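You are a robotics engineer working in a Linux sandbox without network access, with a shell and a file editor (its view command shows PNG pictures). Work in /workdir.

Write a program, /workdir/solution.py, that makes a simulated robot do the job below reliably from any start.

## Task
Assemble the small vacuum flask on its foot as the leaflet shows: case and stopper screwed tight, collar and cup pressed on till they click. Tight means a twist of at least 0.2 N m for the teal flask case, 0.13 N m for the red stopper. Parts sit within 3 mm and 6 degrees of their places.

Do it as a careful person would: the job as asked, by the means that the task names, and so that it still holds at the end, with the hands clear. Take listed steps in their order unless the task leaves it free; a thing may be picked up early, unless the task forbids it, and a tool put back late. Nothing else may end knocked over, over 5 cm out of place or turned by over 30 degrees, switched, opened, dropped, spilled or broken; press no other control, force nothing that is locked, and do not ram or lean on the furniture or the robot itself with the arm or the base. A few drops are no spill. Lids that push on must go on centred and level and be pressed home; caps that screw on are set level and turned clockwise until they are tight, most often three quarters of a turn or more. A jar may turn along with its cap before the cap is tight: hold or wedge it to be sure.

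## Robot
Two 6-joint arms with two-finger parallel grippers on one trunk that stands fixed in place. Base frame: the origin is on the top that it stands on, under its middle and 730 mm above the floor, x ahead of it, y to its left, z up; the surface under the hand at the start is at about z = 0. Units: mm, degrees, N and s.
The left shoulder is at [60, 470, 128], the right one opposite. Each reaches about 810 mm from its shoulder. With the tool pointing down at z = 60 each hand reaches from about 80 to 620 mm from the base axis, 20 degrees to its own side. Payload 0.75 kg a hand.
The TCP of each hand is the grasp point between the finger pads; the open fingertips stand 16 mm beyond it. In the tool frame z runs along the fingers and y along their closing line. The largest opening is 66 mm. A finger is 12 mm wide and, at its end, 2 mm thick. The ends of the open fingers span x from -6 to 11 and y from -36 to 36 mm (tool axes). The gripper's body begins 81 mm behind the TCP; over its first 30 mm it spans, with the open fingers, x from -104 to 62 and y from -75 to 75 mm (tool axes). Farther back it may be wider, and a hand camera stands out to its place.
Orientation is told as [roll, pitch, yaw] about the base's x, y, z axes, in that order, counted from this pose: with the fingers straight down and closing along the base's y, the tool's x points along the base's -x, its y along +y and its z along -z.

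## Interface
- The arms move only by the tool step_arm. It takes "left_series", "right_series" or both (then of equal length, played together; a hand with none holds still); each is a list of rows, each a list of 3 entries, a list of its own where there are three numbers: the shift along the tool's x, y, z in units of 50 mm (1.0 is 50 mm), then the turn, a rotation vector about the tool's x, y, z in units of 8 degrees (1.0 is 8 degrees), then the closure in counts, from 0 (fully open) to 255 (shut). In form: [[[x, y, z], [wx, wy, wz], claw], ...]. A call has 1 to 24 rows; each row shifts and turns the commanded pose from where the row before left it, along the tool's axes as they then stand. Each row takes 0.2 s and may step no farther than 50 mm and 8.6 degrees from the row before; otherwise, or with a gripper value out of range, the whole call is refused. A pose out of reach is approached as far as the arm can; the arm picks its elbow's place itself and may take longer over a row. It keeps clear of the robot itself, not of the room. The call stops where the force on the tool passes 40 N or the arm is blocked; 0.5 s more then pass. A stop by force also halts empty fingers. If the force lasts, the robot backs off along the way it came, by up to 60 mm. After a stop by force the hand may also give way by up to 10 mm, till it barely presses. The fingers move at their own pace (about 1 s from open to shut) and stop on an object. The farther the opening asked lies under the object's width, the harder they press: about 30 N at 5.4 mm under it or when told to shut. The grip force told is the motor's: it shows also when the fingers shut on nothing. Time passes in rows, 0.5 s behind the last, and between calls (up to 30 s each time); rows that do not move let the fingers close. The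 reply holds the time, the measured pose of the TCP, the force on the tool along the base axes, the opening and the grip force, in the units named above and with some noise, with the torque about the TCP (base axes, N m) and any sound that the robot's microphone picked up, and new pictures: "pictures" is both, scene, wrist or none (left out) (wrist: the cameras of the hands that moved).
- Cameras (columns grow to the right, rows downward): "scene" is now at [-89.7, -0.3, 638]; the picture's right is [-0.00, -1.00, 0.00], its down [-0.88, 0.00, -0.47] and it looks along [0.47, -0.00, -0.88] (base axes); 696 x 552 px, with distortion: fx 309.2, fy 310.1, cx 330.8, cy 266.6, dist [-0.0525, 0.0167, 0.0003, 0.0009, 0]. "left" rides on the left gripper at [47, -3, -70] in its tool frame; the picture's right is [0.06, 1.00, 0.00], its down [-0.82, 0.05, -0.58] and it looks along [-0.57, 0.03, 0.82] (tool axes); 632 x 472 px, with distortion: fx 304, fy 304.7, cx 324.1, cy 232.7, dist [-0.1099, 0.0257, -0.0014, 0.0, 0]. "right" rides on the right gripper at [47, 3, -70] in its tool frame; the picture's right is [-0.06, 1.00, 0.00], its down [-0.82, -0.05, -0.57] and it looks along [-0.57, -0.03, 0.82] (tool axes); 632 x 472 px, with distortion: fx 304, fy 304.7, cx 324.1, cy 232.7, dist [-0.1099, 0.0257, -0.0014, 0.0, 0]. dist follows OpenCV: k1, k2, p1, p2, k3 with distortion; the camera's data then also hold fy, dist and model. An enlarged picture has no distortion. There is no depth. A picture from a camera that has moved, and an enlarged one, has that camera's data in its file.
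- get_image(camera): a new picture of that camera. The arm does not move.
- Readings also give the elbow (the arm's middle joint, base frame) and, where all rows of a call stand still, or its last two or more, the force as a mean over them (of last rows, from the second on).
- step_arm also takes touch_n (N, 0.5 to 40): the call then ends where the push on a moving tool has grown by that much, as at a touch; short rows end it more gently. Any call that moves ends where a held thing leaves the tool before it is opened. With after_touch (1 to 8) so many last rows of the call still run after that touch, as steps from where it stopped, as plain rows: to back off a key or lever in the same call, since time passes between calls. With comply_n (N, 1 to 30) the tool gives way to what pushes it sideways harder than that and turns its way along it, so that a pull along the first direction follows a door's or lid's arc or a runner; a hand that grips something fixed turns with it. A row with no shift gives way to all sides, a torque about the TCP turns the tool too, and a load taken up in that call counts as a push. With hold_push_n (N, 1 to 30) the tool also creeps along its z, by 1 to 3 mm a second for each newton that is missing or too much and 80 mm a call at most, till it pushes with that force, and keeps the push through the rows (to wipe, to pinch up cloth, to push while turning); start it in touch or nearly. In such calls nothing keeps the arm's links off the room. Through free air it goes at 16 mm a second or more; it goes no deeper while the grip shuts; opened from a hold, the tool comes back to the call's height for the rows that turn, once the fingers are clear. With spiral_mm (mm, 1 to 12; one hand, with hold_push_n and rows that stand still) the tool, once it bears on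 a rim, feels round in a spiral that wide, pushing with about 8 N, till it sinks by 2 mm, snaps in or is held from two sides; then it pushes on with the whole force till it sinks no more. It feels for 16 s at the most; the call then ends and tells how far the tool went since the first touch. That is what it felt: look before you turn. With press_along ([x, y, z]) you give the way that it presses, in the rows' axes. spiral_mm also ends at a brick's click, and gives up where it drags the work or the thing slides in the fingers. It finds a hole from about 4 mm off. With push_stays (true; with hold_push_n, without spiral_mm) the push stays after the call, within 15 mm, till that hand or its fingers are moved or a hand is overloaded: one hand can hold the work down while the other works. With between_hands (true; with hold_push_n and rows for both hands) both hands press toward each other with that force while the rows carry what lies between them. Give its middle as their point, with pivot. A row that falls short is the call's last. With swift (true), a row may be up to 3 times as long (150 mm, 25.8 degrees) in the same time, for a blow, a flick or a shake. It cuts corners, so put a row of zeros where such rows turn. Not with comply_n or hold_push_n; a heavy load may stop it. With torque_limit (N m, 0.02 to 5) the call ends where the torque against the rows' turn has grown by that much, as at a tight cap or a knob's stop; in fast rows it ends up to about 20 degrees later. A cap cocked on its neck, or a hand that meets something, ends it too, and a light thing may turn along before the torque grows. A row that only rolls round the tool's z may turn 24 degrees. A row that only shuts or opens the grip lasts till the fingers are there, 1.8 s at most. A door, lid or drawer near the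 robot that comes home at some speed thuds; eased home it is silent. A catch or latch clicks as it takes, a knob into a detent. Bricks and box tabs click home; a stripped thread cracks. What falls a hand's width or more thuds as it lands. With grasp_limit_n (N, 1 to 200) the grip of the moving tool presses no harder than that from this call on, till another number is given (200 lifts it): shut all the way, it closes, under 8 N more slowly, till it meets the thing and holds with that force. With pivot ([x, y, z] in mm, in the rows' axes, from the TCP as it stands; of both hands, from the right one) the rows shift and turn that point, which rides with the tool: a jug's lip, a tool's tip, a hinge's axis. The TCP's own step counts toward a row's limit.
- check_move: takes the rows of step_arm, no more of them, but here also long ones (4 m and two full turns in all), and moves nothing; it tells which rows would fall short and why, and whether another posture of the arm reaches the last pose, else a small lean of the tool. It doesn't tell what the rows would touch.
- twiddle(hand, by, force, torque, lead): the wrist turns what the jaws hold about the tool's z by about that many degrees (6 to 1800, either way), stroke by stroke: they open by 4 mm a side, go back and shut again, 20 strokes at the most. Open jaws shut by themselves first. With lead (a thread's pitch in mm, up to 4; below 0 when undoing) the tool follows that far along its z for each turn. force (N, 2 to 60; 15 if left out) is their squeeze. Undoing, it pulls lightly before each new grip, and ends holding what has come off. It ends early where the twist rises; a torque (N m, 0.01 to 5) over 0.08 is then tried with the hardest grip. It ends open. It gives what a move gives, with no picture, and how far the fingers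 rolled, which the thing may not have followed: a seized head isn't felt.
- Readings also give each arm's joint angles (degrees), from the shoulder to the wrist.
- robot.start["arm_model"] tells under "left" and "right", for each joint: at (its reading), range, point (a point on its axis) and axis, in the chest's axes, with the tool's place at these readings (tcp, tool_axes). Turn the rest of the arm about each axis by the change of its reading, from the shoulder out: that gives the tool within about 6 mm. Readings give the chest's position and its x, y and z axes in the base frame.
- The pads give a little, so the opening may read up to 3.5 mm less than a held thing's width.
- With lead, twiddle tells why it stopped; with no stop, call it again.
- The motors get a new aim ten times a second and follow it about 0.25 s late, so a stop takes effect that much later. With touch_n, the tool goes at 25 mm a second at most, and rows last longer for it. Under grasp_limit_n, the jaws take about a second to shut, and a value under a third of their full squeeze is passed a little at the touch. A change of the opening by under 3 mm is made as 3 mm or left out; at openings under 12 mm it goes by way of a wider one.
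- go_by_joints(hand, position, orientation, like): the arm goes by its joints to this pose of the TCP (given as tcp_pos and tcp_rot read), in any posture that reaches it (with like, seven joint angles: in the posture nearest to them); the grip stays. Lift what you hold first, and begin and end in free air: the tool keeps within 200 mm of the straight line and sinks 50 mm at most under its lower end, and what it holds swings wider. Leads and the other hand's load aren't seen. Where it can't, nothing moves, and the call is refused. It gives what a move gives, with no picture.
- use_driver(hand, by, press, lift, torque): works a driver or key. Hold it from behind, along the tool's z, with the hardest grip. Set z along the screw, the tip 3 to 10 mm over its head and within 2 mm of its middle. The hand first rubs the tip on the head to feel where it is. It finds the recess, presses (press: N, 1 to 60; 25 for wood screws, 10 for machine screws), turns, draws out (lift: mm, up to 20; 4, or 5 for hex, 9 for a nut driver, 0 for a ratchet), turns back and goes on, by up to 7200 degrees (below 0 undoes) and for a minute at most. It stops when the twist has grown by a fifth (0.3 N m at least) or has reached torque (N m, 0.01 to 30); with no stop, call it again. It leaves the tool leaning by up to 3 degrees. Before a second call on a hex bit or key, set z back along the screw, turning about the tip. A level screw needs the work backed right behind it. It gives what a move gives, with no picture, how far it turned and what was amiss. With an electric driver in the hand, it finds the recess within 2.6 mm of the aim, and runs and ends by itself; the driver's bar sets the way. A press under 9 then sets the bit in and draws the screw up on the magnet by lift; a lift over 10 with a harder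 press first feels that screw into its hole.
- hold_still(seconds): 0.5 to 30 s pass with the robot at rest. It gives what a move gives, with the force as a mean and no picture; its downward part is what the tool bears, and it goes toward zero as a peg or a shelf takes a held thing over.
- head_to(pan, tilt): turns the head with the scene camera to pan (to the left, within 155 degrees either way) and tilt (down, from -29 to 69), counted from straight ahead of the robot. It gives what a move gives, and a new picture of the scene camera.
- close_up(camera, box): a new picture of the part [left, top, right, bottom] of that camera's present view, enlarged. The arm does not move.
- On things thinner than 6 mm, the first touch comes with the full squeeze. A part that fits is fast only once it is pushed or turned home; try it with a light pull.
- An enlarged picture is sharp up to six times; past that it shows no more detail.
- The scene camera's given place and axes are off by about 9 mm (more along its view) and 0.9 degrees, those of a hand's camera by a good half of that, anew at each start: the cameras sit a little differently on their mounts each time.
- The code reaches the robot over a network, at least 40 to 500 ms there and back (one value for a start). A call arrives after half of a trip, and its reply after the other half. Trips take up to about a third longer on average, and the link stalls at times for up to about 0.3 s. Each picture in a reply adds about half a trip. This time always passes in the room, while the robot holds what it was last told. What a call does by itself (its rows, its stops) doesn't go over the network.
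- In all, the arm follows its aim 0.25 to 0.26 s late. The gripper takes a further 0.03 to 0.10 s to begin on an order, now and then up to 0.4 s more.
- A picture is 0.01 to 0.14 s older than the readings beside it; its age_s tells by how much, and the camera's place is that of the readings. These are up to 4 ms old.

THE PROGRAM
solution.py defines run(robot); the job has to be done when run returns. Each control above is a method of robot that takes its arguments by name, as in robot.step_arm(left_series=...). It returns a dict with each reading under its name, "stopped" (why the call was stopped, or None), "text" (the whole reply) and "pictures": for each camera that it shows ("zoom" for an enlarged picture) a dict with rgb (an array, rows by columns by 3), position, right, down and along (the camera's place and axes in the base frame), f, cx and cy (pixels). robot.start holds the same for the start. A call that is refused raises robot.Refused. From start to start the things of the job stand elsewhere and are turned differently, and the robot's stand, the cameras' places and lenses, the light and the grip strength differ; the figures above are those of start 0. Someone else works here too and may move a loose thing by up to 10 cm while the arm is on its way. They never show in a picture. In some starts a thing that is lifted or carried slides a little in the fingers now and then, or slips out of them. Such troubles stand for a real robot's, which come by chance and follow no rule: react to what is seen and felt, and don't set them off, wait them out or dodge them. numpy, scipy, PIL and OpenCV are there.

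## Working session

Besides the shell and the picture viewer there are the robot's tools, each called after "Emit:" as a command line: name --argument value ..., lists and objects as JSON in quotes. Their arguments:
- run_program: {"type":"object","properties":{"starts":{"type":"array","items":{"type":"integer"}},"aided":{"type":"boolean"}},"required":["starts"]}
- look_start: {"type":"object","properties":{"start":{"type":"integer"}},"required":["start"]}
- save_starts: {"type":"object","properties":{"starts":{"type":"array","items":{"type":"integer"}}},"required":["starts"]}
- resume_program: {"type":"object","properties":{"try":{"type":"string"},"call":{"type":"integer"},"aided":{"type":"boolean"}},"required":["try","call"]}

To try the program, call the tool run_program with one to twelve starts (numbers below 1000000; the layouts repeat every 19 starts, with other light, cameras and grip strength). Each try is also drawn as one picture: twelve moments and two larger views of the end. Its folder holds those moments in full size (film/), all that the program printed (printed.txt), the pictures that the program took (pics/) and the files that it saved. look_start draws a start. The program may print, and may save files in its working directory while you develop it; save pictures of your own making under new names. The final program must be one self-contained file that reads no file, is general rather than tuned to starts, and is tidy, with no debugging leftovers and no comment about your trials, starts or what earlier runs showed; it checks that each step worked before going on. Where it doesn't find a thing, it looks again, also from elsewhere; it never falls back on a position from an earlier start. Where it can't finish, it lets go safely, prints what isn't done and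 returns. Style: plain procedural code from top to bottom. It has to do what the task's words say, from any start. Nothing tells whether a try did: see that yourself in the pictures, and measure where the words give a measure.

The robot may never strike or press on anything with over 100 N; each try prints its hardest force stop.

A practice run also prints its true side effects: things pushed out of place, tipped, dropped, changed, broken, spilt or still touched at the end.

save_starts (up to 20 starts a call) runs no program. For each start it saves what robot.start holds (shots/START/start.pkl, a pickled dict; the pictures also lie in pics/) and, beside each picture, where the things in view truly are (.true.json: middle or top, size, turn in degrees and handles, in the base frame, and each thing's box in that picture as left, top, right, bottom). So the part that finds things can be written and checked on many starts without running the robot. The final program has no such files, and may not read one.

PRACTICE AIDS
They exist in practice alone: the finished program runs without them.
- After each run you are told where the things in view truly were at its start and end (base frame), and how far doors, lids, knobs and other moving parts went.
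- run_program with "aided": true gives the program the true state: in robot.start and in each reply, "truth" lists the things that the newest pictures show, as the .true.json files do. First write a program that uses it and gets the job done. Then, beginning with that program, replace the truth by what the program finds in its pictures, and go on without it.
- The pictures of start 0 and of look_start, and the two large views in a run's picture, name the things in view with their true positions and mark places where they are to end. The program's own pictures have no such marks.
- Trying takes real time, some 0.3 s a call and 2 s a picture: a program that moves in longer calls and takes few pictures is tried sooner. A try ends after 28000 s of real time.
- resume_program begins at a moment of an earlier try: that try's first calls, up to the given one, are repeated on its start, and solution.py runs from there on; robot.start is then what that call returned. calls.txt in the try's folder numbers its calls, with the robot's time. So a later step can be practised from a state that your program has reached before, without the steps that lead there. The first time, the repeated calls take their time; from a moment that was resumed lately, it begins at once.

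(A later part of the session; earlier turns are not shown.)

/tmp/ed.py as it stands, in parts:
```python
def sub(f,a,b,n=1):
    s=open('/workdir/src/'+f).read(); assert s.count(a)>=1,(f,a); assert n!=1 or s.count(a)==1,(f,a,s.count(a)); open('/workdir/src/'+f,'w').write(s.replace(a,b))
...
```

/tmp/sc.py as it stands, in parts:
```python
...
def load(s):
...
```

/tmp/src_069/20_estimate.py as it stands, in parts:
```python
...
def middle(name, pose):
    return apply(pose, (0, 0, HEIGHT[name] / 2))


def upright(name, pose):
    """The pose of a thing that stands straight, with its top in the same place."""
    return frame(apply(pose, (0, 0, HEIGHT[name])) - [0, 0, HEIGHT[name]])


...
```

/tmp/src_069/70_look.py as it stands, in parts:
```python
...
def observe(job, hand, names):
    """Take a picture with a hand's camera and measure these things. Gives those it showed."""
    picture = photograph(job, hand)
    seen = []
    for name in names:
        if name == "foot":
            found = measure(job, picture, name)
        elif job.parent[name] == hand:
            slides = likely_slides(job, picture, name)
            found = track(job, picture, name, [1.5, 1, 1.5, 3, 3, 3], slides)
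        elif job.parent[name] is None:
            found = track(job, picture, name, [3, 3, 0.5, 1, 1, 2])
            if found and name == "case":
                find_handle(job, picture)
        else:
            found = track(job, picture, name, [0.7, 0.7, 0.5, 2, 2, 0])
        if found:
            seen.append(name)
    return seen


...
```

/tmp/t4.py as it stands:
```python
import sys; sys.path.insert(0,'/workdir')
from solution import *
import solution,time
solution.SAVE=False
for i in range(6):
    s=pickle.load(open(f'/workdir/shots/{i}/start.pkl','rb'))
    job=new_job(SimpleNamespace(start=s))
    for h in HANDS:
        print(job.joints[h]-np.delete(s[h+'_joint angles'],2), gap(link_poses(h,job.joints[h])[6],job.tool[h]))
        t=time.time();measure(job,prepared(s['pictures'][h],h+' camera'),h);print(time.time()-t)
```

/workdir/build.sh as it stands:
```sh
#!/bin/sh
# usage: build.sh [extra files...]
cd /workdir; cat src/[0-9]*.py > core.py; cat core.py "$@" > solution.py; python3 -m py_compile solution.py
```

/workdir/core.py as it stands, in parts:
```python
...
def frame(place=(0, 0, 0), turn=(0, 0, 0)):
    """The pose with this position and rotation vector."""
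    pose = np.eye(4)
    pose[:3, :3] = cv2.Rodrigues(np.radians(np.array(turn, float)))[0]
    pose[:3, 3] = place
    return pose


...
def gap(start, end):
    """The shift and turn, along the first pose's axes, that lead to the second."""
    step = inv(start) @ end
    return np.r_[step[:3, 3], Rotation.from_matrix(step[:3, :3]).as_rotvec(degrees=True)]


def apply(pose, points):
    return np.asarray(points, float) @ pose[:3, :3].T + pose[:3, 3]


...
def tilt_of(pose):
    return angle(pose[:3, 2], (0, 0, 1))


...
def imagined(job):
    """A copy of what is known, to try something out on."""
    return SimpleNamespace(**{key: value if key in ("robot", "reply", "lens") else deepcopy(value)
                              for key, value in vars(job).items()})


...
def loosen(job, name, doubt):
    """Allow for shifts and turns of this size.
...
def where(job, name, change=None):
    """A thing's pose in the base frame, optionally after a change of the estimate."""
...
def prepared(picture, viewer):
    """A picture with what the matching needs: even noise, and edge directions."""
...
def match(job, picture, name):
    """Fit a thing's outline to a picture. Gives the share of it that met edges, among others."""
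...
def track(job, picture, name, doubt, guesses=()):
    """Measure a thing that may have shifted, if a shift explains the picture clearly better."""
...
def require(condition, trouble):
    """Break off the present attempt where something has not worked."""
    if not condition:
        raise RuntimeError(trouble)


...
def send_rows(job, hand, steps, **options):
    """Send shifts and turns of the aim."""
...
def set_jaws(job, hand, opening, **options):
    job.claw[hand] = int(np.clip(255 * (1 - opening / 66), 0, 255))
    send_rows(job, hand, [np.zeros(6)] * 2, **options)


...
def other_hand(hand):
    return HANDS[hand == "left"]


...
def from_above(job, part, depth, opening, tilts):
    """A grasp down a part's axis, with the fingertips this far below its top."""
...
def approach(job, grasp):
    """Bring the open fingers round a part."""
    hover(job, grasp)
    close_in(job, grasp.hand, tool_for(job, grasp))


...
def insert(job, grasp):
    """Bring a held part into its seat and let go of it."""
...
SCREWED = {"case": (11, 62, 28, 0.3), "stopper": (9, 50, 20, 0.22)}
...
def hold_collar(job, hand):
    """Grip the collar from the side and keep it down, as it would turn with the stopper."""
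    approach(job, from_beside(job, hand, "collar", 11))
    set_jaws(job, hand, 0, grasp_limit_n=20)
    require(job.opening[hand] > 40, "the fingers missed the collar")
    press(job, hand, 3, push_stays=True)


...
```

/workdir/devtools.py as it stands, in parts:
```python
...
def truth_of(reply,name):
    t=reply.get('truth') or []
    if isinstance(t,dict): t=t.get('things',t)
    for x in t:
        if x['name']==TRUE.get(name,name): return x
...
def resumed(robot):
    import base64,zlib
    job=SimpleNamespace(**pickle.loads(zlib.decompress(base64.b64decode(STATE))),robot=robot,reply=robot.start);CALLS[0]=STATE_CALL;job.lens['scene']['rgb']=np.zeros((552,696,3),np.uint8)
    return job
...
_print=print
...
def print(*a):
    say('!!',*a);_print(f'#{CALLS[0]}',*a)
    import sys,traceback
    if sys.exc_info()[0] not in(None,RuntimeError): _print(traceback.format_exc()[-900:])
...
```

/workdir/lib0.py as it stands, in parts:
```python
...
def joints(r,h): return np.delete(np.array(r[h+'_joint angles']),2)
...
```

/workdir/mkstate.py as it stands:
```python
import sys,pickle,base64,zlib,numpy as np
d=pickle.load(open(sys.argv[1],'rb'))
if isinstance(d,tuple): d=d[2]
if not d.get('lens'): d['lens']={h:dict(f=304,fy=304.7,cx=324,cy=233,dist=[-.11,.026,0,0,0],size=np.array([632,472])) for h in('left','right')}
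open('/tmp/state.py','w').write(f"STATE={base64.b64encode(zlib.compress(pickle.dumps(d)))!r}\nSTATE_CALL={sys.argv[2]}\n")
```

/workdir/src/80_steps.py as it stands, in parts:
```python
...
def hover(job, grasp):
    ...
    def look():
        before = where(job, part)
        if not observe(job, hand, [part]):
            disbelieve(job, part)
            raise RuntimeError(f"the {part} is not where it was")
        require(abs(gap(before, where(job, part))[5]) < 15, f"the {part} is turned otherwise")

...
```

```bash
cd /workdir; awk '/> mount liner/{p=1} /> mount ring/{p=0} p' runs/070_start123/dev.txt | grep -vE "^  #[0-9]+ [0-9.]+s step_arm . \{'(left|right)_series': [0-9]+\} at .* grip [0-9.]+ *$" | grep -vE "way_to_topple|^> (way|lower|pick|insert|inspect|survey)|< (pick|insert|inspect|mount)" | sed -E 's/ +/ /g; s/ sd \[[^]]*\]//; s/ cpu.*//' | cut -c1-170 | head -90
```

```text
> mount liner
< way_to_seat part=liner tilt=-70 width=47 opening=65 back=90 cost=0.8 hand=right turn=180
 023@89 right liner share 0.65 n 220 surprise 0.8 step [-0.06 0.66 -1.84 -0. 0.03 -0.01] 
 024@91 right liner share 0.08 n 223 surprise 0.1 step [ 0.01 -0.04 -0.05 -0.01 0. 0. ] 
!! Trouble: the liner is not where it was.
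< survey None
> mount liner
< way_to_seat part=liner tilt=-70 width=47 opening=65 back=90 cost=1.1 hand=right turn=180
 025@99 right liner share 0.56 n 221 surprise 0.9 step [-0.19 -0.29 -1.77 -0.39 0.04 0. ] 
 026@102 right liner share 0.57 n 224 surprise 1.2 step [-0.26 0.2 -0.04 -0.05 0.01 0. ] 
 CLOSE liner right [ 0.7 -0.4 -1. ] calls 5
 #108 186.9s step_arm r {'right_series': 2, 'grasp_limit_n': 25} at [ 381.8 -171.1 25.1] F [2.6, 0.1, 3.7] open 44.4 grip 21.9 
 027@109 right liner share 0.64 n 209 surprise 1.1 step [-0.55 -0.91 -0.09 -0.63 0.05 0.02] 
 028@111 right liner share 0.72 n 210 surprise 0.8 step [-0.15 -0.04 0.06 0.03 0.06 0.03] 
LOST 112 stopped in row 6 (right hand): the held thing left the tool; the commanded pose is now the measured one None [('left', array([249., 469., 280.]), 66.0), ('right'
!! Trouble: the liner slipped out of the fingers.
 #113 197.6s go_by_joints r {} at [ 316.8 -246.7 167.9] F [-0.5, -0.2, -0.6] open 0.0 grip 25.9 
< survey None
> mount liner
< way_to_seat part=liner tilt=-50 width=29.5 opening=48 back=90 cost=3.7 hand=right turn=180
 029@122 right liner share 0.45 n 225 surprise 2.6 step [ 1.12 1.42 6.56 0.15 -0.15 -0.01] 
 030@124 right liner share 0.44 n 230 surprise 0.6 step [-0.22 0.08 0.6 0.07 0. 0.01] 
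 CLOSE liner right [ 0. 0.4 -0.4] calls 5
 #130 219.7s step_arm r {'right_series': 2, 'grasp_limit_n': 25} at [ 248. -399.8 28.8] F [1.1, -2.4, 3.3] open 45.4 grip 22.9 
!! Trouble: the fingers missed the liner.
< survey None
> mount liner
< way_to_seat part=liner tilt=-50 width=29.5 opening=48 back=90 cost=3.9 hand=right turn=180
 031@140 right liner share 0.50 n 225 surprise 1.3 step [ 0.13 0.97 3.18 0.26 -0.07 0.02] 
 032@142 right liner share 0.53 n 229 surprise 2.0 step [ 1.33 0.01 4.33 0.34 -0.39 0.01] 
 CLOSE liner right [-0.3 0.7 -0.1] calls 3
 #146 242.6s step_arm r {'right_series': 2, 'grasp_limit_n': 25} at [ 248.7 -403. 28.6] F [-0.4, -2.3, 5.9] open 44.8 grip 21.6 
!! Trouble: the fingers missed the liner.
< survey None
> calibrate left
 033@157 left foot share 0.84 n 403 surprise 0.2 step [ 1.98 -1.05 0.56 -0.24 -0.15 0.18] 
 034@159 left foot share 0.81 n 381 surprise 0.9 step [-1.95 1.79 -0.51 0.56 0.13 -0.41] 
 035@161 left foot share 0.74 n 423 surprise 0.3 step [-0.1 -0.14 -0.09 -0.07 -0.07 0.01] 
 036@164 left foot share 0.85 n 375 surprise 0.7 step [-0.26 0.17 0.07 0.05 0.19 0. ] 
 037@166 left foot share 0.84 n 384 surprise 0.5 step [0.29 0.02 0.25 0. 0.01 0.02] 
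 038@168 left foot share 0.79 n 422 surprise 0.7 step [-0.09 0.35 0.26 0. 0.07 0.03] 
< calibrate None
> calibrate right
 039@173 right foot share 0.75 n 439 surprise 0.5 step [ 0. 0.62 -2.53 0.28 0.05 -0.12] 
 040@176 right foot share 0.73 n 387 surprise 1.0 step [-0.41 0.67 2.76 -0.29 -0.52 -0.22] 
 041@179 right foot share 0.81 n 390 surprise 1.4 step [ 2.73 0.22 0.9 -0.03 -0.19 -0.41] 
 042@181 right foot share 0.78 n 418 surprise 0.5 step [-0.09 -0.05 0.32 0.05 -0. 0.03] 
 043@184 right foot share 0.80 n 385 surprise 0.6 step [-0.39 -0.11 -0.01 0.05 0.09 -0.01] 
 044@187 right foot share 0.85 n 391 surprise 0.8 step [-0.57 0.33 -0.25 0.08 0.11 -0. ] 
< calibrate None
> mount liner
< way_to_seat part=liner tilt=-90 width=29.5 opening=48 back=90 cost=4.4 hand=right turn=180
 045@191 right liner share 0.35 n 222 surprise 3.0 step [ 1.11 2.47 -6.41 1.18 0.04 0.03] 
!! Trouble: the liner is not where it was.
< survey None
> mount liner
< way_to_seat part=liner tilt=-90 width=29.5 opening=48 back=90 cost=4.7 hand=right turn=170
 046@200 right liner share 0.32 n 222 surprise 2.0 step [ 0. 1.92 -4.45 0.46 0.08 0.05] 
!! Trouble: the liner is not where it was.
< survey None
> mount liner
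< way_to_seat part=liner tilt=-70 width=47 opening=65 back=90 cost=2.3 hand=right turn=180
 047@209 right liner share 0.65 n 222 surprise 1.3 step [ 1.11 -1.61 0.21 -0.41 -0.27 -0.07] 
 048@211 right liner share 0.71 n 224 surprise 1.3 step [ 0.2 0.38 -0.52 -0.02 0.01 -0.05] 
 CLOSE liner right [ 0.6 -0.1 0. ] calls 4
 #216 387.2s step_arm r {'right_series': 2, 'grasp_limit_n': 25} at [ 203.7 -327.4 25.9] F [0.7, 1.2, 5.0] open 45.4 grip 22.3 
 049@217 right liner share 0.69 n 215 surprise 1.2 step [-0.91 0.63 0.01 0.38 0.16 -0.07] 
 050@219 right liner share 0.62 n 216 surprise 0.8 step [ 0.01 0.01 0.06 -0.03 -0.08 -0. ] 
 051@221 right liner share 0.67 n 213 surprise 1.8 step [ 8.95 -0.35 -0.79 -0.24 -5.22 -0.03] 
 052@221 right foot share 0.82 n 286 surprise 1.3 step [-0.42 -1.09 -0.59 -0.22 -0. 0.25] 
 053@221 right cushion share 0.60 n 316 surprise 0.6 step [-0.26 0.38 -0.05 0.41 -0.16 -0. ] 
< lower 19.084560912188465
 054@230 right liner share 0.64 n 214 surprise 0.8 step [ 0.18 -0.04 -0.32 0.04 -0.01 0.18] 
 055@230 right foot share 0.78 n 212 surprise 0.9 step [ 0.23 0.22 -0.09 0.03 0.02 -0.04] 
< lower 14.790621092728472
< lower 0.071231896432991
 #247 424.9s go_by_joints r {} at seat+[-0.3 1. 0.1] 1.1deg F [-0.4, 0.5, 1.9] open 45.4 grip 21.6 
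 057@251 right foot share 0.86 n 325 surprise 0.9 step [-0.37 0.12 -0.58 -0.01 0.03 0.04] 
 058@251 right liner share 0.74 n 218 surprise 0.8 step [ 0.45 -0.38 0.59 -0.42 -0.32 -0. ] 
SEATED liner 0 True [ 0.3 -0.2 0.2] 0.5 None
< survey None
```

```bash
cd /workdir && for d in runs/070_start*; do echo "$d $(grep -c 'TURN True' $d/dev.txt) snaps=$(grep -c 'snap' $d/dev.txt) pops=$(grep -c 'pop' $d/dev.txt) crack=$(grep -ci 'crack' $d/dev.txt) $(grep 'TURN True' $d/dev.txt | sed -E 's/.*T \[[^,]*, [^,]*, ([^]]*)\].*/\1/' | tr '\n' ' ')"; done
```

```text
runs/070_start116 6 snaps=2 pops=0 crack=0 -0.04 -0.02 -0.03 -0.02 -0.29 -0.21 
runs/070_start117 4 snaps=2 pops=0 crack=0 -0.04 -0.02 -0.26 -0.08 
runs/070_start118 5 snaps=2 pops=0 crack=0 -0.01 -0.02 -0.09 -0.24 -0.09 
runs/070_start119 6 snaps=2 pops=0 crack=0 -0.08 -0.02 -0.03 0.0 -0.23 -0.12 
runs/070_start120 6 snaps=2 pops=0 crack=0 -0.05 -0.02 -0.02 -0.09 -0.25 -0.06 
runs/070_start121 6 snaps=2 pops=0 crack=0 -0.02 -0.04 -0.09 -0.02 -0.26 -0.09 
runs/070_start122 6 snaps=2 pops=0 crack=0 -0.02 0.01 -0.06 0.0 -0.24 -0.08 
runs/070_start123 5 snaps=2 pops=0 crack=0 -0.12 -0.08 -0.08 -0.22 -0.13 
runs/070_start124 5 snaps=2 pops=0 crack=0 -0.03 -0.05 -0.07 -0.22 -0.15 
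runs/070_start125 6 snaps=2 pops=0 crack=0 -0.03 0.01 -0.09 -0.08 -0.25 0.0 
runs/070_start126 6 snaps=2 pops=0 crack=0 -0.06 -0.08 -0.02 0.0 -0.26 -0.14 
runs/070_start127 6 snaps=2 pops=0 crack=0 -0.05 0.02 -0.12 -0.07 -0.21 -0.05 
```

View /workdir/runs/070_start123/film.png

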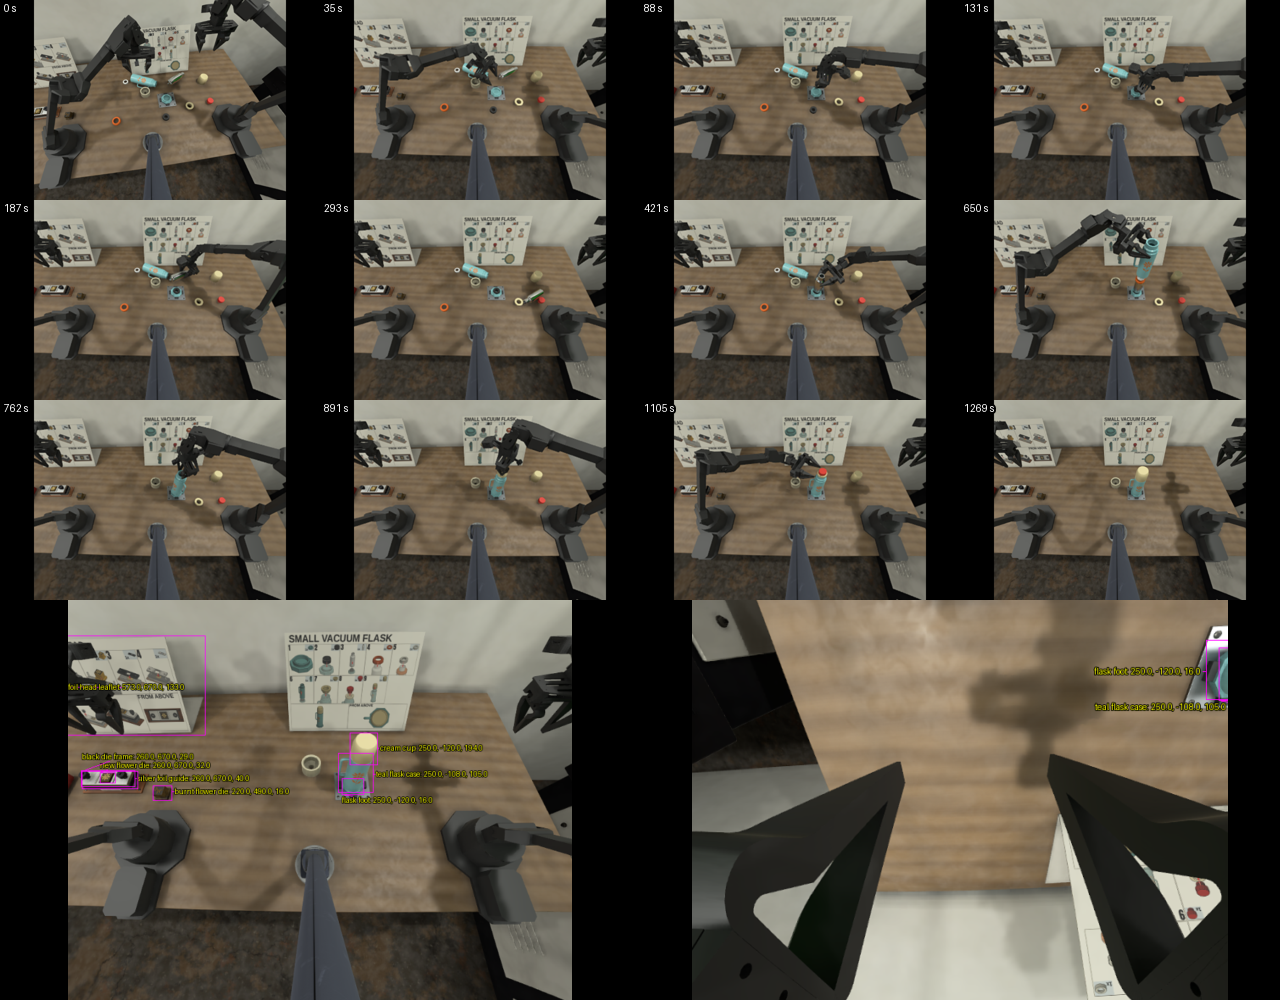

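```bash
cd /workdir && cat /tmp/crop.py; python3 - <<'E'
import cv2,numpy as np
ims=[cv2.resize(cv2.imread(f'runs/070_start123/m{n}_liner.jpg'),None,fx=.5,fy=.5,interpolation=cv2.INTER_AREA) for n in('029','030','045','047')]
cv2.imwrite('/tmp/a.png',np.vstack([np.hstack(ims[:2]),np.hstack(ims[2:])]))
E
```

```text
import cv2,glob,sys,numpy as np
fs=sys.argv[1:];ims=[]
for f in fs:
    im=cv2.imread(f)
    c=im[280:800,340:940].copy();cv2.putText(c,f.split('/')[-1][:4],(5,40),0,1.4,(0,255,255),2);ims.append(cv2.resize(c,None,fx=.5,fy=.5,interpolation=cv2.INTER_AREA))
while len(ims)%4: ims.append(0*ims[0])
cv2.imwrite('/tmp/a.png',np.vstack([np.hstack(ims[i:i+4]) for i in range(0,len(ims),4)]))
```

View /tmp/a.png

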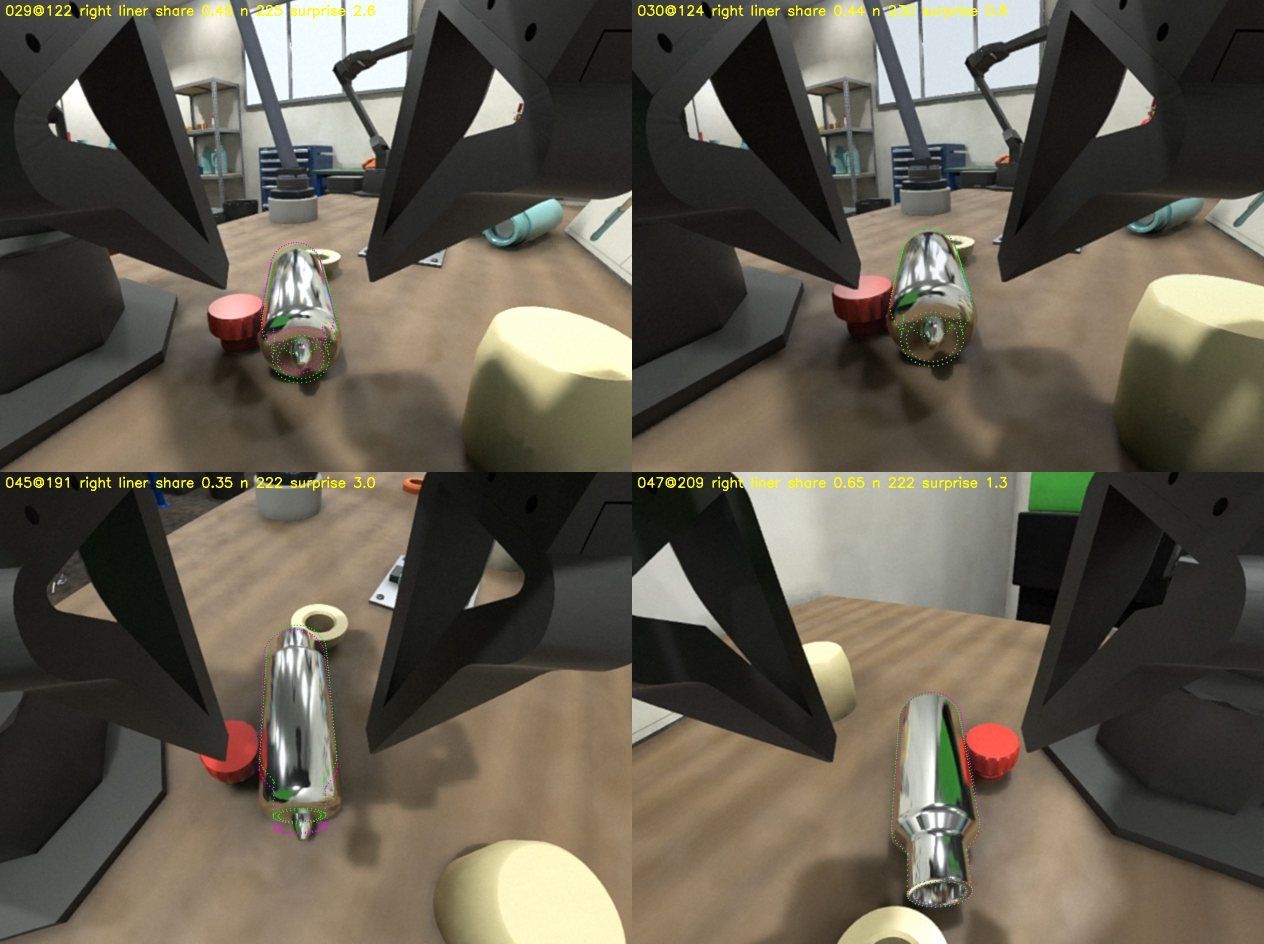

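```bash
cd /workdir && cat > /tmp/rev.py <<'E'
import sys,glob,pickle,re
sys.path.insert(0,'/workdir')
from core import *
from multiprocessing import Pool
def one(f):
    name,pic,st,pose,truth=pickle.load(open(f,'rb'))
    if st['parent'].get('liner',0) is not None or pic['viewer'].startswith('scene'): return None
    job=SimpleNamespace(**st,robot=None,reply=None);pic=prepared(pic,pic['viewer'])
    if tilt_of(where(job,'liner'))<60: return None
    u=match(job,pic,'liner');out=[u.share]
    for about in(None,68,75.5):
        t=imagined(job)
        if about: 
            c=apply(t.pose['liner'],(0,0,about));t.pose['liner']=frame(c,(0,0,180))@frame(-c)@t.pose['liner']
        loosen(t,'liner',[3,3,.5,1,1,2]);m=match(t,pic,'liner');out.append(m.share)
    return f,np.round(out,2),u.count
fs=sorted(glob.glob('runs/070_start*/m0[0-6]*_liner.pkl')+glob.glob('runs/06[12]_start*/m0[0-4]*_liner.pkl'))
with Pool(4) as p: R=[r for r in p.map(one,fs) if r]
A=np.array([r[1] for r in R]);print(len(R),np.percentile(A,[0,5,50,95,100],axis=0))
for r in R:
    if max(r[1][2:])>max(r[1][:2])-.08: print(*r)
E
nproc; timeout 550 python3 /tmp/rev.py
```

```text
2
93 [[0.08  0.09  0.17  0.11 ]
 [0.404 0.356 0.29  0.232]
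 [0.65  0.67  0.52  0.47 ]
 [0.774 0.774 0.674 0.674]
 [0.84  0.86  0.73  0.87 ]]
runs/061_start100/m034_liner.pkl [0.58 0.57 0.53 0.44] 223
runs/061_start102/m023_liner.pkl [0.67 0.7  0.66 0.48] 224
runs/061_start102/m024_liner.pkl [0.67 0.68 0.67 0.4 ] 223
runs/061_start103/m023_liner.pkl [0.13 0.09 0.17 0.11] 226
runs/061_start103/m025_liner.pkl [0.61 0.6  0.56 0.47] 221
runs/061_start94/m023_liner.pkl [0.65 0.69 0.68 0.68] 224
runs/061_start94/m024_liner.pkl [0.64 0.67 0.62 0.51] 226
runs/061_start96/m023_liner.pkl [0.58 0.59 0.53 0.24] 208
runs/061_start96/m024_liner.pkl [0.55 0.58 0.5  0.26] 208
runs/061_start97/m028_liner.pkl [0.63 0.67 0.62 0.5 ] 216
runs/061_start98/m024_liner.pkl [0.67 0.67 0.6  0.51] 221
runs/061_start99/m024_liner.pkl [0.47 0.48 0.43 0.4 ] 222
runs/062_start105/m024_liner.pkl [0.68 0.71 0.68 0.38] 218
runs/062_start106/m023_liner.pkl [0.71 0.7  0.67 0.49] 224
runs/062_start109/m023_liner.pkl [0.63 0.69 0.6  0.66] 178
runs/062_start112/m023_liner.pkl [0.68 0.68 0.64 0.62] 218
runs/062_start112/m024_liner.pkl [0.67 0.66 0.67 0.53] 219
runs/062_start113/m023_liner.pkl [0.67 0.71 0.63 0.64] 223
runs/070_start116/m027_liner.pkl [0.67 0.68 0.53 0.62] 218
runs/070_start121/m024_liner.pkl [0.63 0.65 0.65 0.43] 226
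runs/070_start122/m023_liner.pkl [0.65 0.62 0.64 0.29] 222
runs/070_start122/m024_liner.pkl [0.11 0.14 0.2  0.22] 222
runs/070_start122/m026_liner.pkl [0.61 0.62 0.6  0.54] 222
runs/070_start123/m024_liner.pkl [0.08 0.24 0.36 0.14] 223
runs/070_start123/m029_liner.pkl [0.45 0.47 0.63 0.66] 225
runs/070_start123/m030_liner.pkl [0.44 0.4  0.72 0.87] 230
runs/070_start123/m031_liner.pkl [0.5  0.5  0.62 0.64] 225
runs/070_start123/m032_liner.pkl [0.53 0.55 0.73 0.85] 229
runs/070_start123/m045_liner.pkl [0.35 0.31 0.52 0.45] 222
runs/070_start123/m046_liner.pkl [0.32 0.32 0.39 0.73] 222
runs/070_start125/m024_liner.pkl [0.72 0.73 0.7  0.7 ] 224
```

```bash
cd /workdir && python3 - <<'E'
exec(open('/tmp/ed.py').read())
sub('70_look.py','''            found = track(job, picture, name, [3, 3, 0.5, 1, 1, 2])
''','''            # From the head, the two ends of the liner look much alike.
            guesses = [end_for_end(name, job.pose[name])] if name == "liner" else []
            found = track(job, picture, name, [3, 3, 0.5, 1, 1, 2], guesses)
''')
sub('20_estimate.py','''def upright(name, pose):''','''def end_for_end(name, pose):
    """The pose of a thing that is turned round on the table, about its middle."""
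    return frame(middle(name, pose), (0, 0, 180)) @ frame(-middle(name, pose)) @ pose


def upright(name, pose):''')
sub('80_steps.py','require(abs(gap(before, where(job, part))[5]) < 15,','require(norm(gap(before, where(job, part))[3:]) < 15,')
E
awk 'length>100' src/*.py; ls runs/070_start123 | grep state | tr '\n' ' '; sed "s/'seal'/'liner'/g" dev/t2.py > dev/t4.py; python3 mkstate.py runs/070_start123/state120.pkl 120;  ./build.sh devtools.py /tmp/state.py dev/t4.py; sed -n 110,124p runs/070_start123/calls.txt | cut -c1-100
```

```text
state009.pkl state086.pkl state096.pkl state119.pkl state137.pkl state153.pkl state197.pkl state206.pkl state256.pkl state284.pkl state337.pkl state380.pkl state404.pkl state528.pkl state586.pkl state728.pkl state751.pkl state817.pkl 110 191.2 s step_arm
111 191.9 s step_arm
112 196.8 s step_arm
113 197.6 s go_by_joints
114 201.6 s step_arm
115 201.7 s close_up
116 201.7 s close_up
117 201.8 s close_up
118 201.9 s close_up
119 203.2 s close_up
120 206.1 s step_arm
121 210.5 s step_arm
122 211.2 s step_arm
123 212.6 s step_arm
124 213.3 s step_armTraceback (most recent call last):
  File "/workdir/mkstate.py", line 2, in <module>
    d=pickle.load(open(sys.argv[1],'rb'))
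                  ~~~~^^^^^^^^^^^^^^^^^^
FileNotFoundError: [Errno 2] No such file or directory: 'runs/070_start123/state120.pkl'
```

```bash
cd /workdir && python3 mkstate.py runs/070_start123/state119.pkl 119;  ./build.sh devtools.py /tmp/state.py dev/t4.py
```

```text
(no output)
```

Emit:
resume_program --try "070_start123" --call 119 --aided true

```text
start 123: the program ran to its end; ended at 276 s after 56 calls; force stops 0; side effects: none; picture: runs/071_start123/film.png
truly, at the start (base frame, mm): black liner cushion middle [133.0, -94.0, 10.0], turned -51.0 degrees; silvered glass liner middle [393.0, -210.0, 24.0], turned 30.0 degrees; orange shoulder ring middle [149.0, 198.0, 7.0], turned -176.0 degrees; white mouth seal middle [431.0, 142.0, 6.0], turned 178.0 degrees; teal flask case middle [394.0, 15.0, 24.0], turned -27.0 degrees; cream pouring collar middle [181.0, -249.0, 11.0], turned 40.0 degrees; red stopper middle [194.0, -385.0, 15.0], turned -162.0 degrees; cream cup middle [361.0, -395.0, 29.0], turned -35.0 degrees; flask foot middle [250.0, -120.0, 16.0], turned -90.0 degrees; flask leaflet middle [574.0, -120.0, 133.0], turned -90.0 degrees
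truly, at the end (base frame, mm): black liner cushion middle [250.0, -119.0, 27.0], turned -155.0 degrees; silvered glass liner middle [251.0, -118.0, 99.0], turned -4.0 degrees; orange shoulder ring middle [149.0, 198.0, 7.0], turned -176.0 degrees; white mouth seal middle [431.0, 142.0, 6.0], turned 178.0 degrees; teal flask case middle [394.0, 15.0, 24.0], turned -27.0 degrees; cream pouring collar middle [181.0, -249.0, 11.0], turned 40.0 degrees; red stopper middle [188.0, -389.0, 15.0], turned -159.0 degrees; cream cup middle [361.0, -395.0, 29.0], turned -35.0 degrees; burnt flower die middle [220.0, 490.0, 16.0], turned -90.0 degrees; silver foil guide middle [260.0, 670.0, 40.0], turned -90.0 degrees; new flower die middle [260.0, 670.0, 32.0], turned -90.0 degrees; black die frame middle [260.0, 670.0, 29.0], turned -90.0 degrees; foil head leaflet middle [573.0, 670.0, 133.0], turned -90.0 degrees; flask foot middle [250.0, -120.0, 16.0], turned -90.0 degrees
est [ 211. -340.   23.] 90 ([216.0, -349.0, 23.0], 90)
#122 Trouble the liner is turned otherwise
est [ 215. -348.   23.] 89 ([216.0, -349.0, 23.0], 90)
['cushion', 'liner']
```

```bash
cd /workdir && awk '/> tighten case/{p=1} /< tighten/{if(p)exit} p' runs/070_start116/dev.txt | grep -E "torque_limit|TURN|grasp_limit|SEATED" | sed -E 's/ +/ /g' | cut -c1-330 | tail -12; echo; awk '/> tighten stopper/{p=1} p' runs/070_start116/dev.txt | grep -E "torque_limit|TURN|grasp_limit|SEATED" | sed -E 's/ +/ /g' | cut -c1-330 | tail -12; ls dev; grep -l "torque" dev/* | head
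```

```text
 #347 558.9s step_arm l {'left_series': 2, 'grasp_limit_n': 28} at [198.9 28.3 203.5] F [1.1, -3.9, -0.1] open 44.2 grip 25.9 
 #348 563.5s step_arm l {'left_series': 20, 'hold_push_n': 3, 'torque_limit': 0.3} at [197.9 28.9 202.5] F [-1.8, -0.6, 0.3] open 44.2 grip 25.7 
 #349 568.1s step_arm l {'left_series': 20, 'hold_push_n': 3, 'torque_limit': 0.3} at [198. 29.8 201.5] F [-1.0, 0.6, 2.8] open 43.7 grip 24.6 
 #350 572.7s step_arm l {'left_series': 20, 'hold_push_n': 3, 'torque_limit': 0.3} at [199.1 30.2 200.9] F [0.4, -1.9, 6.2] open 43.7 grip 24.2 
 TURN False j6 -139.5 T [0.22, 0.04, 0.07] helper [-0.2, 0.1, 0.0] 280.1 []
 #361 591.6s step_arm l {'left_series': 2, 'grasp_limit_n': 28} at [198. 27.6 201.2] F [1.3, -2.2, 9.4] open 43.4 grip 25.4 
 #362 596.2s step_arm l {'left_series': 20, 'hold_push_n': 3, 'torque_limit': 0.3} at [197.2 28.3 200.4] F [0.0, -1.5, 10.4] open 43.4 grip 25.6 
 #363 600.6s step_arm l {'left_series': 20, 'hold_push_n': 3, 'torque_limit': 0.3} at [197.7 29.3 199.7] F [0.6, -1.4, 2.8] open 43.4 grip 25.1 stopped in row 18 (left hand): the torque grew by the amount asked; the commanded pose is now the measured one stopped in row 18 (left hand): the torque grew by the amount asked; the com
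 TURN True j6 -20.8 T [0.2, 0.11, -0.04] helper [0.1, 0.7, -1.1] 280.3 []
 #364 602.2s step_arm l {'left_series': 20, 'hold_push_n': 3, 'torque_limit': 0.3} at [197.7 28.9 199.6] F [0.2, -1.7, 4.2] open 43.4 grip 24.9 stopped in row 5 (left hand): the torque grew by the amount asked; the commanded pose is now the measured one stopped in row 5 (left hand): the torque grew by the amount asked; the comma
 TURN True j6 -22.4 T [0.21, 0.18, -0.02] helper [0.6, -0.4, -0.1] 280.3 []
SEATED case 0 True [-0. -0.2 0.8] 0.1 None

 #524 881.2s step_arm l {'left_series': 20, 'hold_push_n': 3, 'torque_limit': 0.22} at [197.3 30.4 222.4] F [0.7, -1.9, 3.9] open 36.7 grip 9.1 stopped in row 10 (left hand): the torque grew by the amount asked; the commanded pose is now the measured one stopped in row 10 (left hand): the torque grew by the amount asked; the com
 TURN True j6 -79.1 T [0.14, 0.11, -0.02] helper [0.8, 0.4, 0.4] 279.2 []
 #540 906.0s step_arm r {'right_series': 2, 'grasp_limit_n': 20} at [202.4 20.6 189.9] F [-0.3, 0.0, 2.3] open 46.8 grip 19.2 
 #560 934.3s step_arm l {'left_series': 2, 'grasp_limit_n': 20} at [198.4 28.1 227.8] F [0.5, -2.8, 3.4] open 36.7 grip 18.5 
 #561 935.4s step_arm l {'left_series': 20, 'hold_push_n': 3, 'torque_limit': 0.22} at [197.8 27.8 227.9] F [-0.4, 0.8, 0.6] open 36.7 grip 18.4 stopped in row 3 (left hand): the torque grew by the amount asked; the commanded pose is now the measured one stopped in row 3 (left hand): the torque grew by the amount asked; the comm
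 TURN True j6 156.3 T [-0.14, -0.08, -0.29] helper [0.6, 2.3, 4.5] 189.6 []
 #562 937.0s step_arm l {'left_series': 20, 'hold_push_n': 3, 'torque_limit': 0.22} at [197.5 27.9 228. ] F [-0.5, 2.3, 0.3] open 36.7 grip 18.9 stopped in row 5 (left hand): the torque grew by the amount asked; the commanded pose is now the measured one stopped in row 5 (left hand): the torque grew by the amount asked; the comm
 TURN True j6 155.1 T [-0.15, -0.01, -0.21] helper [0.9, 1.5, 5.8] 189.7 []
SEATED stopper 0 True [-0.2 0.5 1.3] 0.4 None
 #588 973.6s step_arm r {'right_series': 2, 'grasp_limit_n': 15} at [ 41. -265.3 34.2] F [1.2, 0.4, 1.3] open 58.2 grip 12.4 
SEATED cup 1.5 True [-0. 0.1 1.5] 0.2 None
SEATED cup 0 True [-0.1 0.1 0.8] 0.4 None
base0.py
kin.py
recal.py
t1.py
t2.py
t3.py
t4.py
vis0.py
dev/base0.py
```

```bash
cd /workdir && grep -n "^> mount\|^< survey" runs/070_start116/dev.txt | tail -12 | tr '\n' ' '; ls runs/070_start116 | grep state | tr '\n' ' '; cat > dev/t5.py <<'E'
def probe(job,part,top):
    depth,opening,squeeze,_=SCREWED[part]
    g=from_above(job,part,depth,opening,(0,1.5,3));h=g.hand
    if part=='stopper': hold_collar(job,other_hand(h))
    approach(job,g);set_jaws(job,h,0,grasp_limit_n=squeeze+10)
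    for sign,n in((1,14),(-1,34)):
        for k in range(n):
            send_rows(job,h,[np.array([0,0,0,0,0,.7*sign]),np.zeros(6),np.zeros(6)],pictures='wrist')
            T=job.reply[h+'_torque'][2];t={p:truth_of(job.reply,p) for p in(part,'collar','foot')}
            _print(part,sign,k,'j6',job.joints[h][5].round(1),'Tz',T,[(p,x['yaw']) for p,x in t.items() if x])
            if sign*T>top: break
    set_jaws(job,h,opening)
def run(robot):
    job=resumed(robot);probe(job,*(('stopper',.3) if 'stopper' in job.done else('case',.4)))
E
```

```text
226:> mount ring 292:< survey None cpu 0.3 293:> mount seal 360:< survey None cpu 0.2 361:> mount case 548:< survey None cpu 0.2 549:> mount collar 645:< survey None cpu 0.2 646:> mount stopper 837:< survey None cpu 0.2 838:> mount cup 928:< survey None cpu 0.2 state009.pkl state082.pkl state106.pkl state150.pkl state194.pkl state238.pkl state374.pkl state440.pkl state576.pkl state637.pkl 
```

```bash
cd /workdir && python3 mkstate.py runs/070_start116/state374.pkl 374;  ./build.sh devtools.py /tmp/state.py dev/t5.py
```

```text
(no output)
```

Emit:
resume_program --try "070_start116" --call 374 --aided true

```text
start 116: the program ran to its end; ended at 687 s after 56 calls; force stops 0; side effects: none; picture: runs/072_start116/film.png
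truly, at the start (base frame, mm): black liner cushion middle [62.0, 321.0, 10.0], turned 40.0 degrees; silvered glass liner middle [9.0, 139.0, 24.0], turned -155.0 degrees; orange shoulder ring middle [241.0, 352.0, 7.0], turned 143.0 degrees; white mouth seal middle [378.0, 136.0, 6.0], turned -18.0 degrees; teal flask case middle [299.0, -254.0, 24.0], turned 91.0 degrees; cream pouring collar middle [310.0, 26.0, 11.0], turned -71.0 degrees; red stopper middle [225.0, -119.0, 15.0], turned 145.0 degrees; cream cup middle [48.0, -263.0, 29.0], turned 99.0 degrees; flask foot middle [200.0, 30.0, 16.0], turned -90.0 degrees; flask leaflet middle [524.0, 30.0, 133.0], turned -90.0 degrees; burnt flower die middle [170.0, 640.0, 16.0], turned -90.0 degrees
truly, at the end (base frame, mm): silvered glass liner middle [201.0, 31.0, 99.0], turned -52.0 degrees; white mouth seal middle [200.0, 31.0, 172.0], turned -138.0 degrees; teal flask case middle [198.0, 42.0, 105.0], turned -79.0 degrees; cream pouring collar middle [310.0, 26.0, 11.0], turned -71.0 degrees; red stopper middle [225.0, -119.0, 15.0], turned 145.0 degrees; cream cup middle [48.0, -263.0, 29.0], turned 99.0 degrees; flask foot middle [200.0, 30.0, 16.0], turned -90.0 degrees; flask leaflet middle [524.0, 30.0, 133.0], turned -90.0 degrees
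 -2.7 Tz 0.07 [('case', -94.0), ('collar', -71.0), ('foot', -92.0)]
case -1 4 j6 -2.0 Tz -0.02 [('case', -93.0), ('collar', -71.0), ('foot', -91.0)]
case -1 5 j6 -1.1 Tz -0.01 [('case', -92.0), ('collar', -71.0), ('foot', -90.0)]
case -1 6 j6 -0.6 Tz 0.02 [('case', -92.0), ('collar', -71.0), ('foot', -90.0)]
case -1 7 j6 0.3 Tz 0.0 [('case', -91.0), ('collar', -71.0), ('foot', -89.0)]
case -1 8 j6 0.8 Tz -0.04 [('case', -90.0), ('collar', -71.0), ('foot', -89.0)]
case -1 9 j6 1.3 Tz -0.13 [('case', -90.0), ('collar', -71.0), ('foot', -88.0)]
case -1 10 j6 1.5 Tz -0.2 [('case', -89.0), ('collar', -71.0), ('foot', -88.0)]
case -1 11 j6 2.1 Tz -0.21 [('case', -89.0), ('collar', -71.0), ('foot', -88.0)]
case -1 12 j6 2.6 Tz -0.22 [('case', -89.0), ('collar', -71.0), ('foot', -88.0)]
case -1 13 j6 3.4 Tz -0.31 [('case', -89.0), ('collar', -71.0), ('foot', -88.0)]
case -1 14 j6 3.6 Tz -0.32 [('case', -89.0), ('collar', -71.0), ('foot', -88.0)]
case -1 15 j6 4.4 Tz -0.4 [('case', -89.0), ('collar', -71.0), ('foot', -88.0)]
case -1 16 j6 4.9 Tz -0.38 [('case', -89.0), ('collar', -71.0), ('foot', -88.0)]
case -1 17 j6 5.8 Tz -0.37 [('case', -88.0), ('collar', -71.0), ('foot', -88.0)]
case -1 18 j6 6.2 Tz -0.37 [('case', -88.0), ('collar', -71.0), ('foot', -88.0)]
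case -1 19 j6 7.3 Tz -0.37 [('case', -87.0), ('collar', -71.0), ('foot', -88.0)]
case -1 20 j6 7.7 Tz -0.38 [('case', -86.0), ('collar', -71.0), ('foot', -88.0)]
case -1 21 j6 8.6 Tz -0.37 [('case', -85.0), ('collar', -71.0), ('foot', -88.0)]
case -1 22 j6 9.2 Tz -0.35 [('case', -85.0), ('collar', -71.0), ('foot', -88.0)]
case -1 23 j6 10.1 Tz -0.37 [('case', -84.0), ('collar', -71.0), ('foot', -88.0)]
case -1 24 j6 10.5 Tz -0.36 [('case', -83.0), ('collar', -71.0), ('foot', -88.0)]
case -1 25 j6 11.4 Tz -0.38 [('case', -83.0), ('collar', -71.0), ('foot', -88.0)]
case -1 26 j6 12.3 Tz -0.34 [('case', -82.0), ('collar', -71.0), ('foot', -88.0)]
case -1 27 j6 12.9 Tz -0.34 [('case', -81.0), ('collar', -71.0), ('foot', -88.0)]
case -1 28 j6 13.5 Tz -0.32 [('case', -81.0), ('collar', -71.0), ('foot', -88.0)]
case -1 29 j6 14.5 Tz -0.33 [('case', -80.0), ('collar', -71.0), ('foot', -88.0)]
case -1 30 j6 15.1 Tz -0.33 [('case', -79.0), ('collar', -71.0), ('foot', -88.0)]
case -1 31 j6 15.8 Tz -0.31 [('case', -78.0), ('collar', -71.0), ('foot', -88.0)]
case -1 32 j6 16.4 Tz -0.27 [('case', -78.0), ('collar', -71.0), ('foot', -88.0)]
case -1 33 j6 17.2 Tz -0.3 [('case', -77.0), ('collar', -71.0), ('foot', -88.0)]
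```

```bash
cd /workdir && python3 mkstate.py runs/070_start116/state576.pkl 576;  ./build.sh devtools.py /tmp/state.py dev/t5.py
```

```text
(no output)
```

Emit:
resume_program --try "070_start116" --call 576 --aided true

```text
start 116: the program ran to its end; ended at 1057 s after 73 calls; force stops 0; side effects: fl collar is still touched; picture: runs/073_start116/film.png
truly, at the start (base frame, mm): black liner cushion middle [62.0, 321.0, 10.0], turned 40.0 degrees; silvered glass liner middle [9.0, 139.0, 24.0], turned -155.0 degrees; orange shoulder ring middle [241.0, 352.0, 7.0], turned 143.0 degrees; white mouth seal middle [378.0, 136.0, 6.0], turned -18.0 degrees; teal flask case middle [299.0, -254.0, 24.0], turned 91.0 degrees; cream pouring collar middle [310.0, 26.0, 11.0], turned -71.0 degrees; red stopper middle [225.0, -119.0, 15.0], turned 145.0 degrees; cream cup middle [48.0, -263.0, 29.0], turned 99.0 degrees; flask foot middle [200.0, 30.0, 16.0], turned -90.0 degrees; flask leaflet middle [524.0, 30.0, 133.0], turned -90.0 degrees; burnt flower die middle [170.0, 640.0, 16.0], turned -90.0 degrees
truly, at the end (base frame, mm): teal flask case middle [200.0, 42.0, 105.0], turned -89.0 degrees; cream pouring collar middle [200.0, 30.0, 193.0], turned -136.0 degrees; red stopper middle [200.0, 31.0, 203.0], turned 113.0 degrees; cream cup middle [48.0, -263.0, 29.0], turned 99.0 degrees; flask foot middle [200.0, 30.0, 16.0], turned -90.0 degrees; flask leaflet middle [524.0, 30.0, 133.0], turned -90.0 degrees
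'collar', -136.0), ('foot', -90.0)]
stopper -1 6 j6 -4.8 Tz -0.24 [('stopper', 93.0), ('collar', -136.0), ('foot', -90.0)]
stopper -1 7 j6 -3.9 Tz -0.22 [('stopper', 94.0), ('collar', -136.0), ('foot', -90.0)]
stopper -1 8 j6 -3.0 Tz -0.24 [('stopper', 95.0), ('collar', -136.0), ('foot', -90.0)]
stopper -1 9 j6 -2.3 Tz -0.2 [('stopper', 96.0), ('collar', -136.0), ('foot', -90.0)]
stopper -1 10 j6 -1.7 Tz -0.22 [('stopper', 96.0), ('collar', -136.0), ('foot', -90.0)]
stopper -1 11 j6 -0.6 Tz -0.2 [('stopper', 97.0), ('collar', -136.0), ('foot', -90.0)]
stopper -1 12 j6 -0.2 Tz -0.19 [('stopper', 98.0), ('collar', -136.0), ('foot', -90.0)]
stopper -1 13 j6 0.2 Tz -0.18 [('stopper', 98.0), ('collar', -136.0), ('foot', -90.0)]
stopper -1 14 j6 1.3 Tz -0.15 [('stopper', 99.0), ('collar', -136.0), ('foot', -90.0)]
stopper -1 15 j6 1.9 Tz -0.17 [('stopper', 100.0), ('collar', -136.0), ('foot', -90.0)]
stopper -1 16 j6 2.5 Tz -0.17 [('stopper', 100.0), ('collar', -136.0), ('foot', -90.0)]
stopper -1 17 j6 3.6 Tz -0.16 [('stopper', 101.0), ('collar', -136.0), ('foot', -90.0)]
stopper -1 18 j6 4.2 Tz -0.15 [('stopper', 102.0), ('collar', -136.0), ('foot', -90.0)]
stopper -1 19 j6 5.0 Tz -0.15 [('stopper', 103.0), ('collar', -136.0), ('foot', -90.0)]
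stopper -1 20 j6 5.7 Tz -0.11 [('stopper', 103.0), ('collar', -136.0), ('foot', -90.0)]
stopper -1 21 j6 6.5 Tz -0.12 [('stopper', 104.0), ('collar', -136.0), ('foot', -90.0)]
stopper -1 22 j6 7.2 Tz -0.14 [('stopper', 105.0), ('collar', -136.0), ('foot', -90.0)]
stopper -1 23 j6 8.0 Tz -0.09 [('stopper', 106.0), ('collar', -136.0), ('foot', -90.0)]
stopper -1 24 j6 8.5 Tz -0.08 [('stopper', 106.0), ('collar', -136.0), ('foot', -90.0)]
stopper -1 25 j6 9.6 Tz -0.08 [('stopper', 107.0), ('collar', -136.0), ('foot', -90.0)]
stopper -1 26 j6 10.1 Tz -0.07 [('stopper', 108.0), ('collar', -136.0), ('foot', -90.0)]
stopper -1 27 j6 10.6 Tz -0.07 [('stopper', 108.0), ('collar', -136.0), ('foot', -90.0)]
stopper -1 28 j6 11.8 Tz -0.05 [('stopper', 109.0), ('collar', -136.0), ('foot', -90.0)]
stopper -1 29 j6 12.4 Tz -0.06 [('stopper', 110.0), ('collar', -136.0), ('foot', -90.0)]
stopper -1 30 j6 13.0 Tz -0.11 [('stopper', 111.0), ('collar', -136.0), ('foot', -90.0)]
stopper -1 31 j6 13.6 Tz -0.08 [('stopper', 111.0), ('collar', -136.0), ('foot', -90.0)]
stopper -1 32 j6 14.3 Tz -0.09 [('stopper', 112.0), ('collar', -136.0), ('foot', -90.0)]
stopper -1 33 j6 15.0 Tz -0.05 [('stopper', 113.0), ('collar', -136.0), ('foot', -90.0)]
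```

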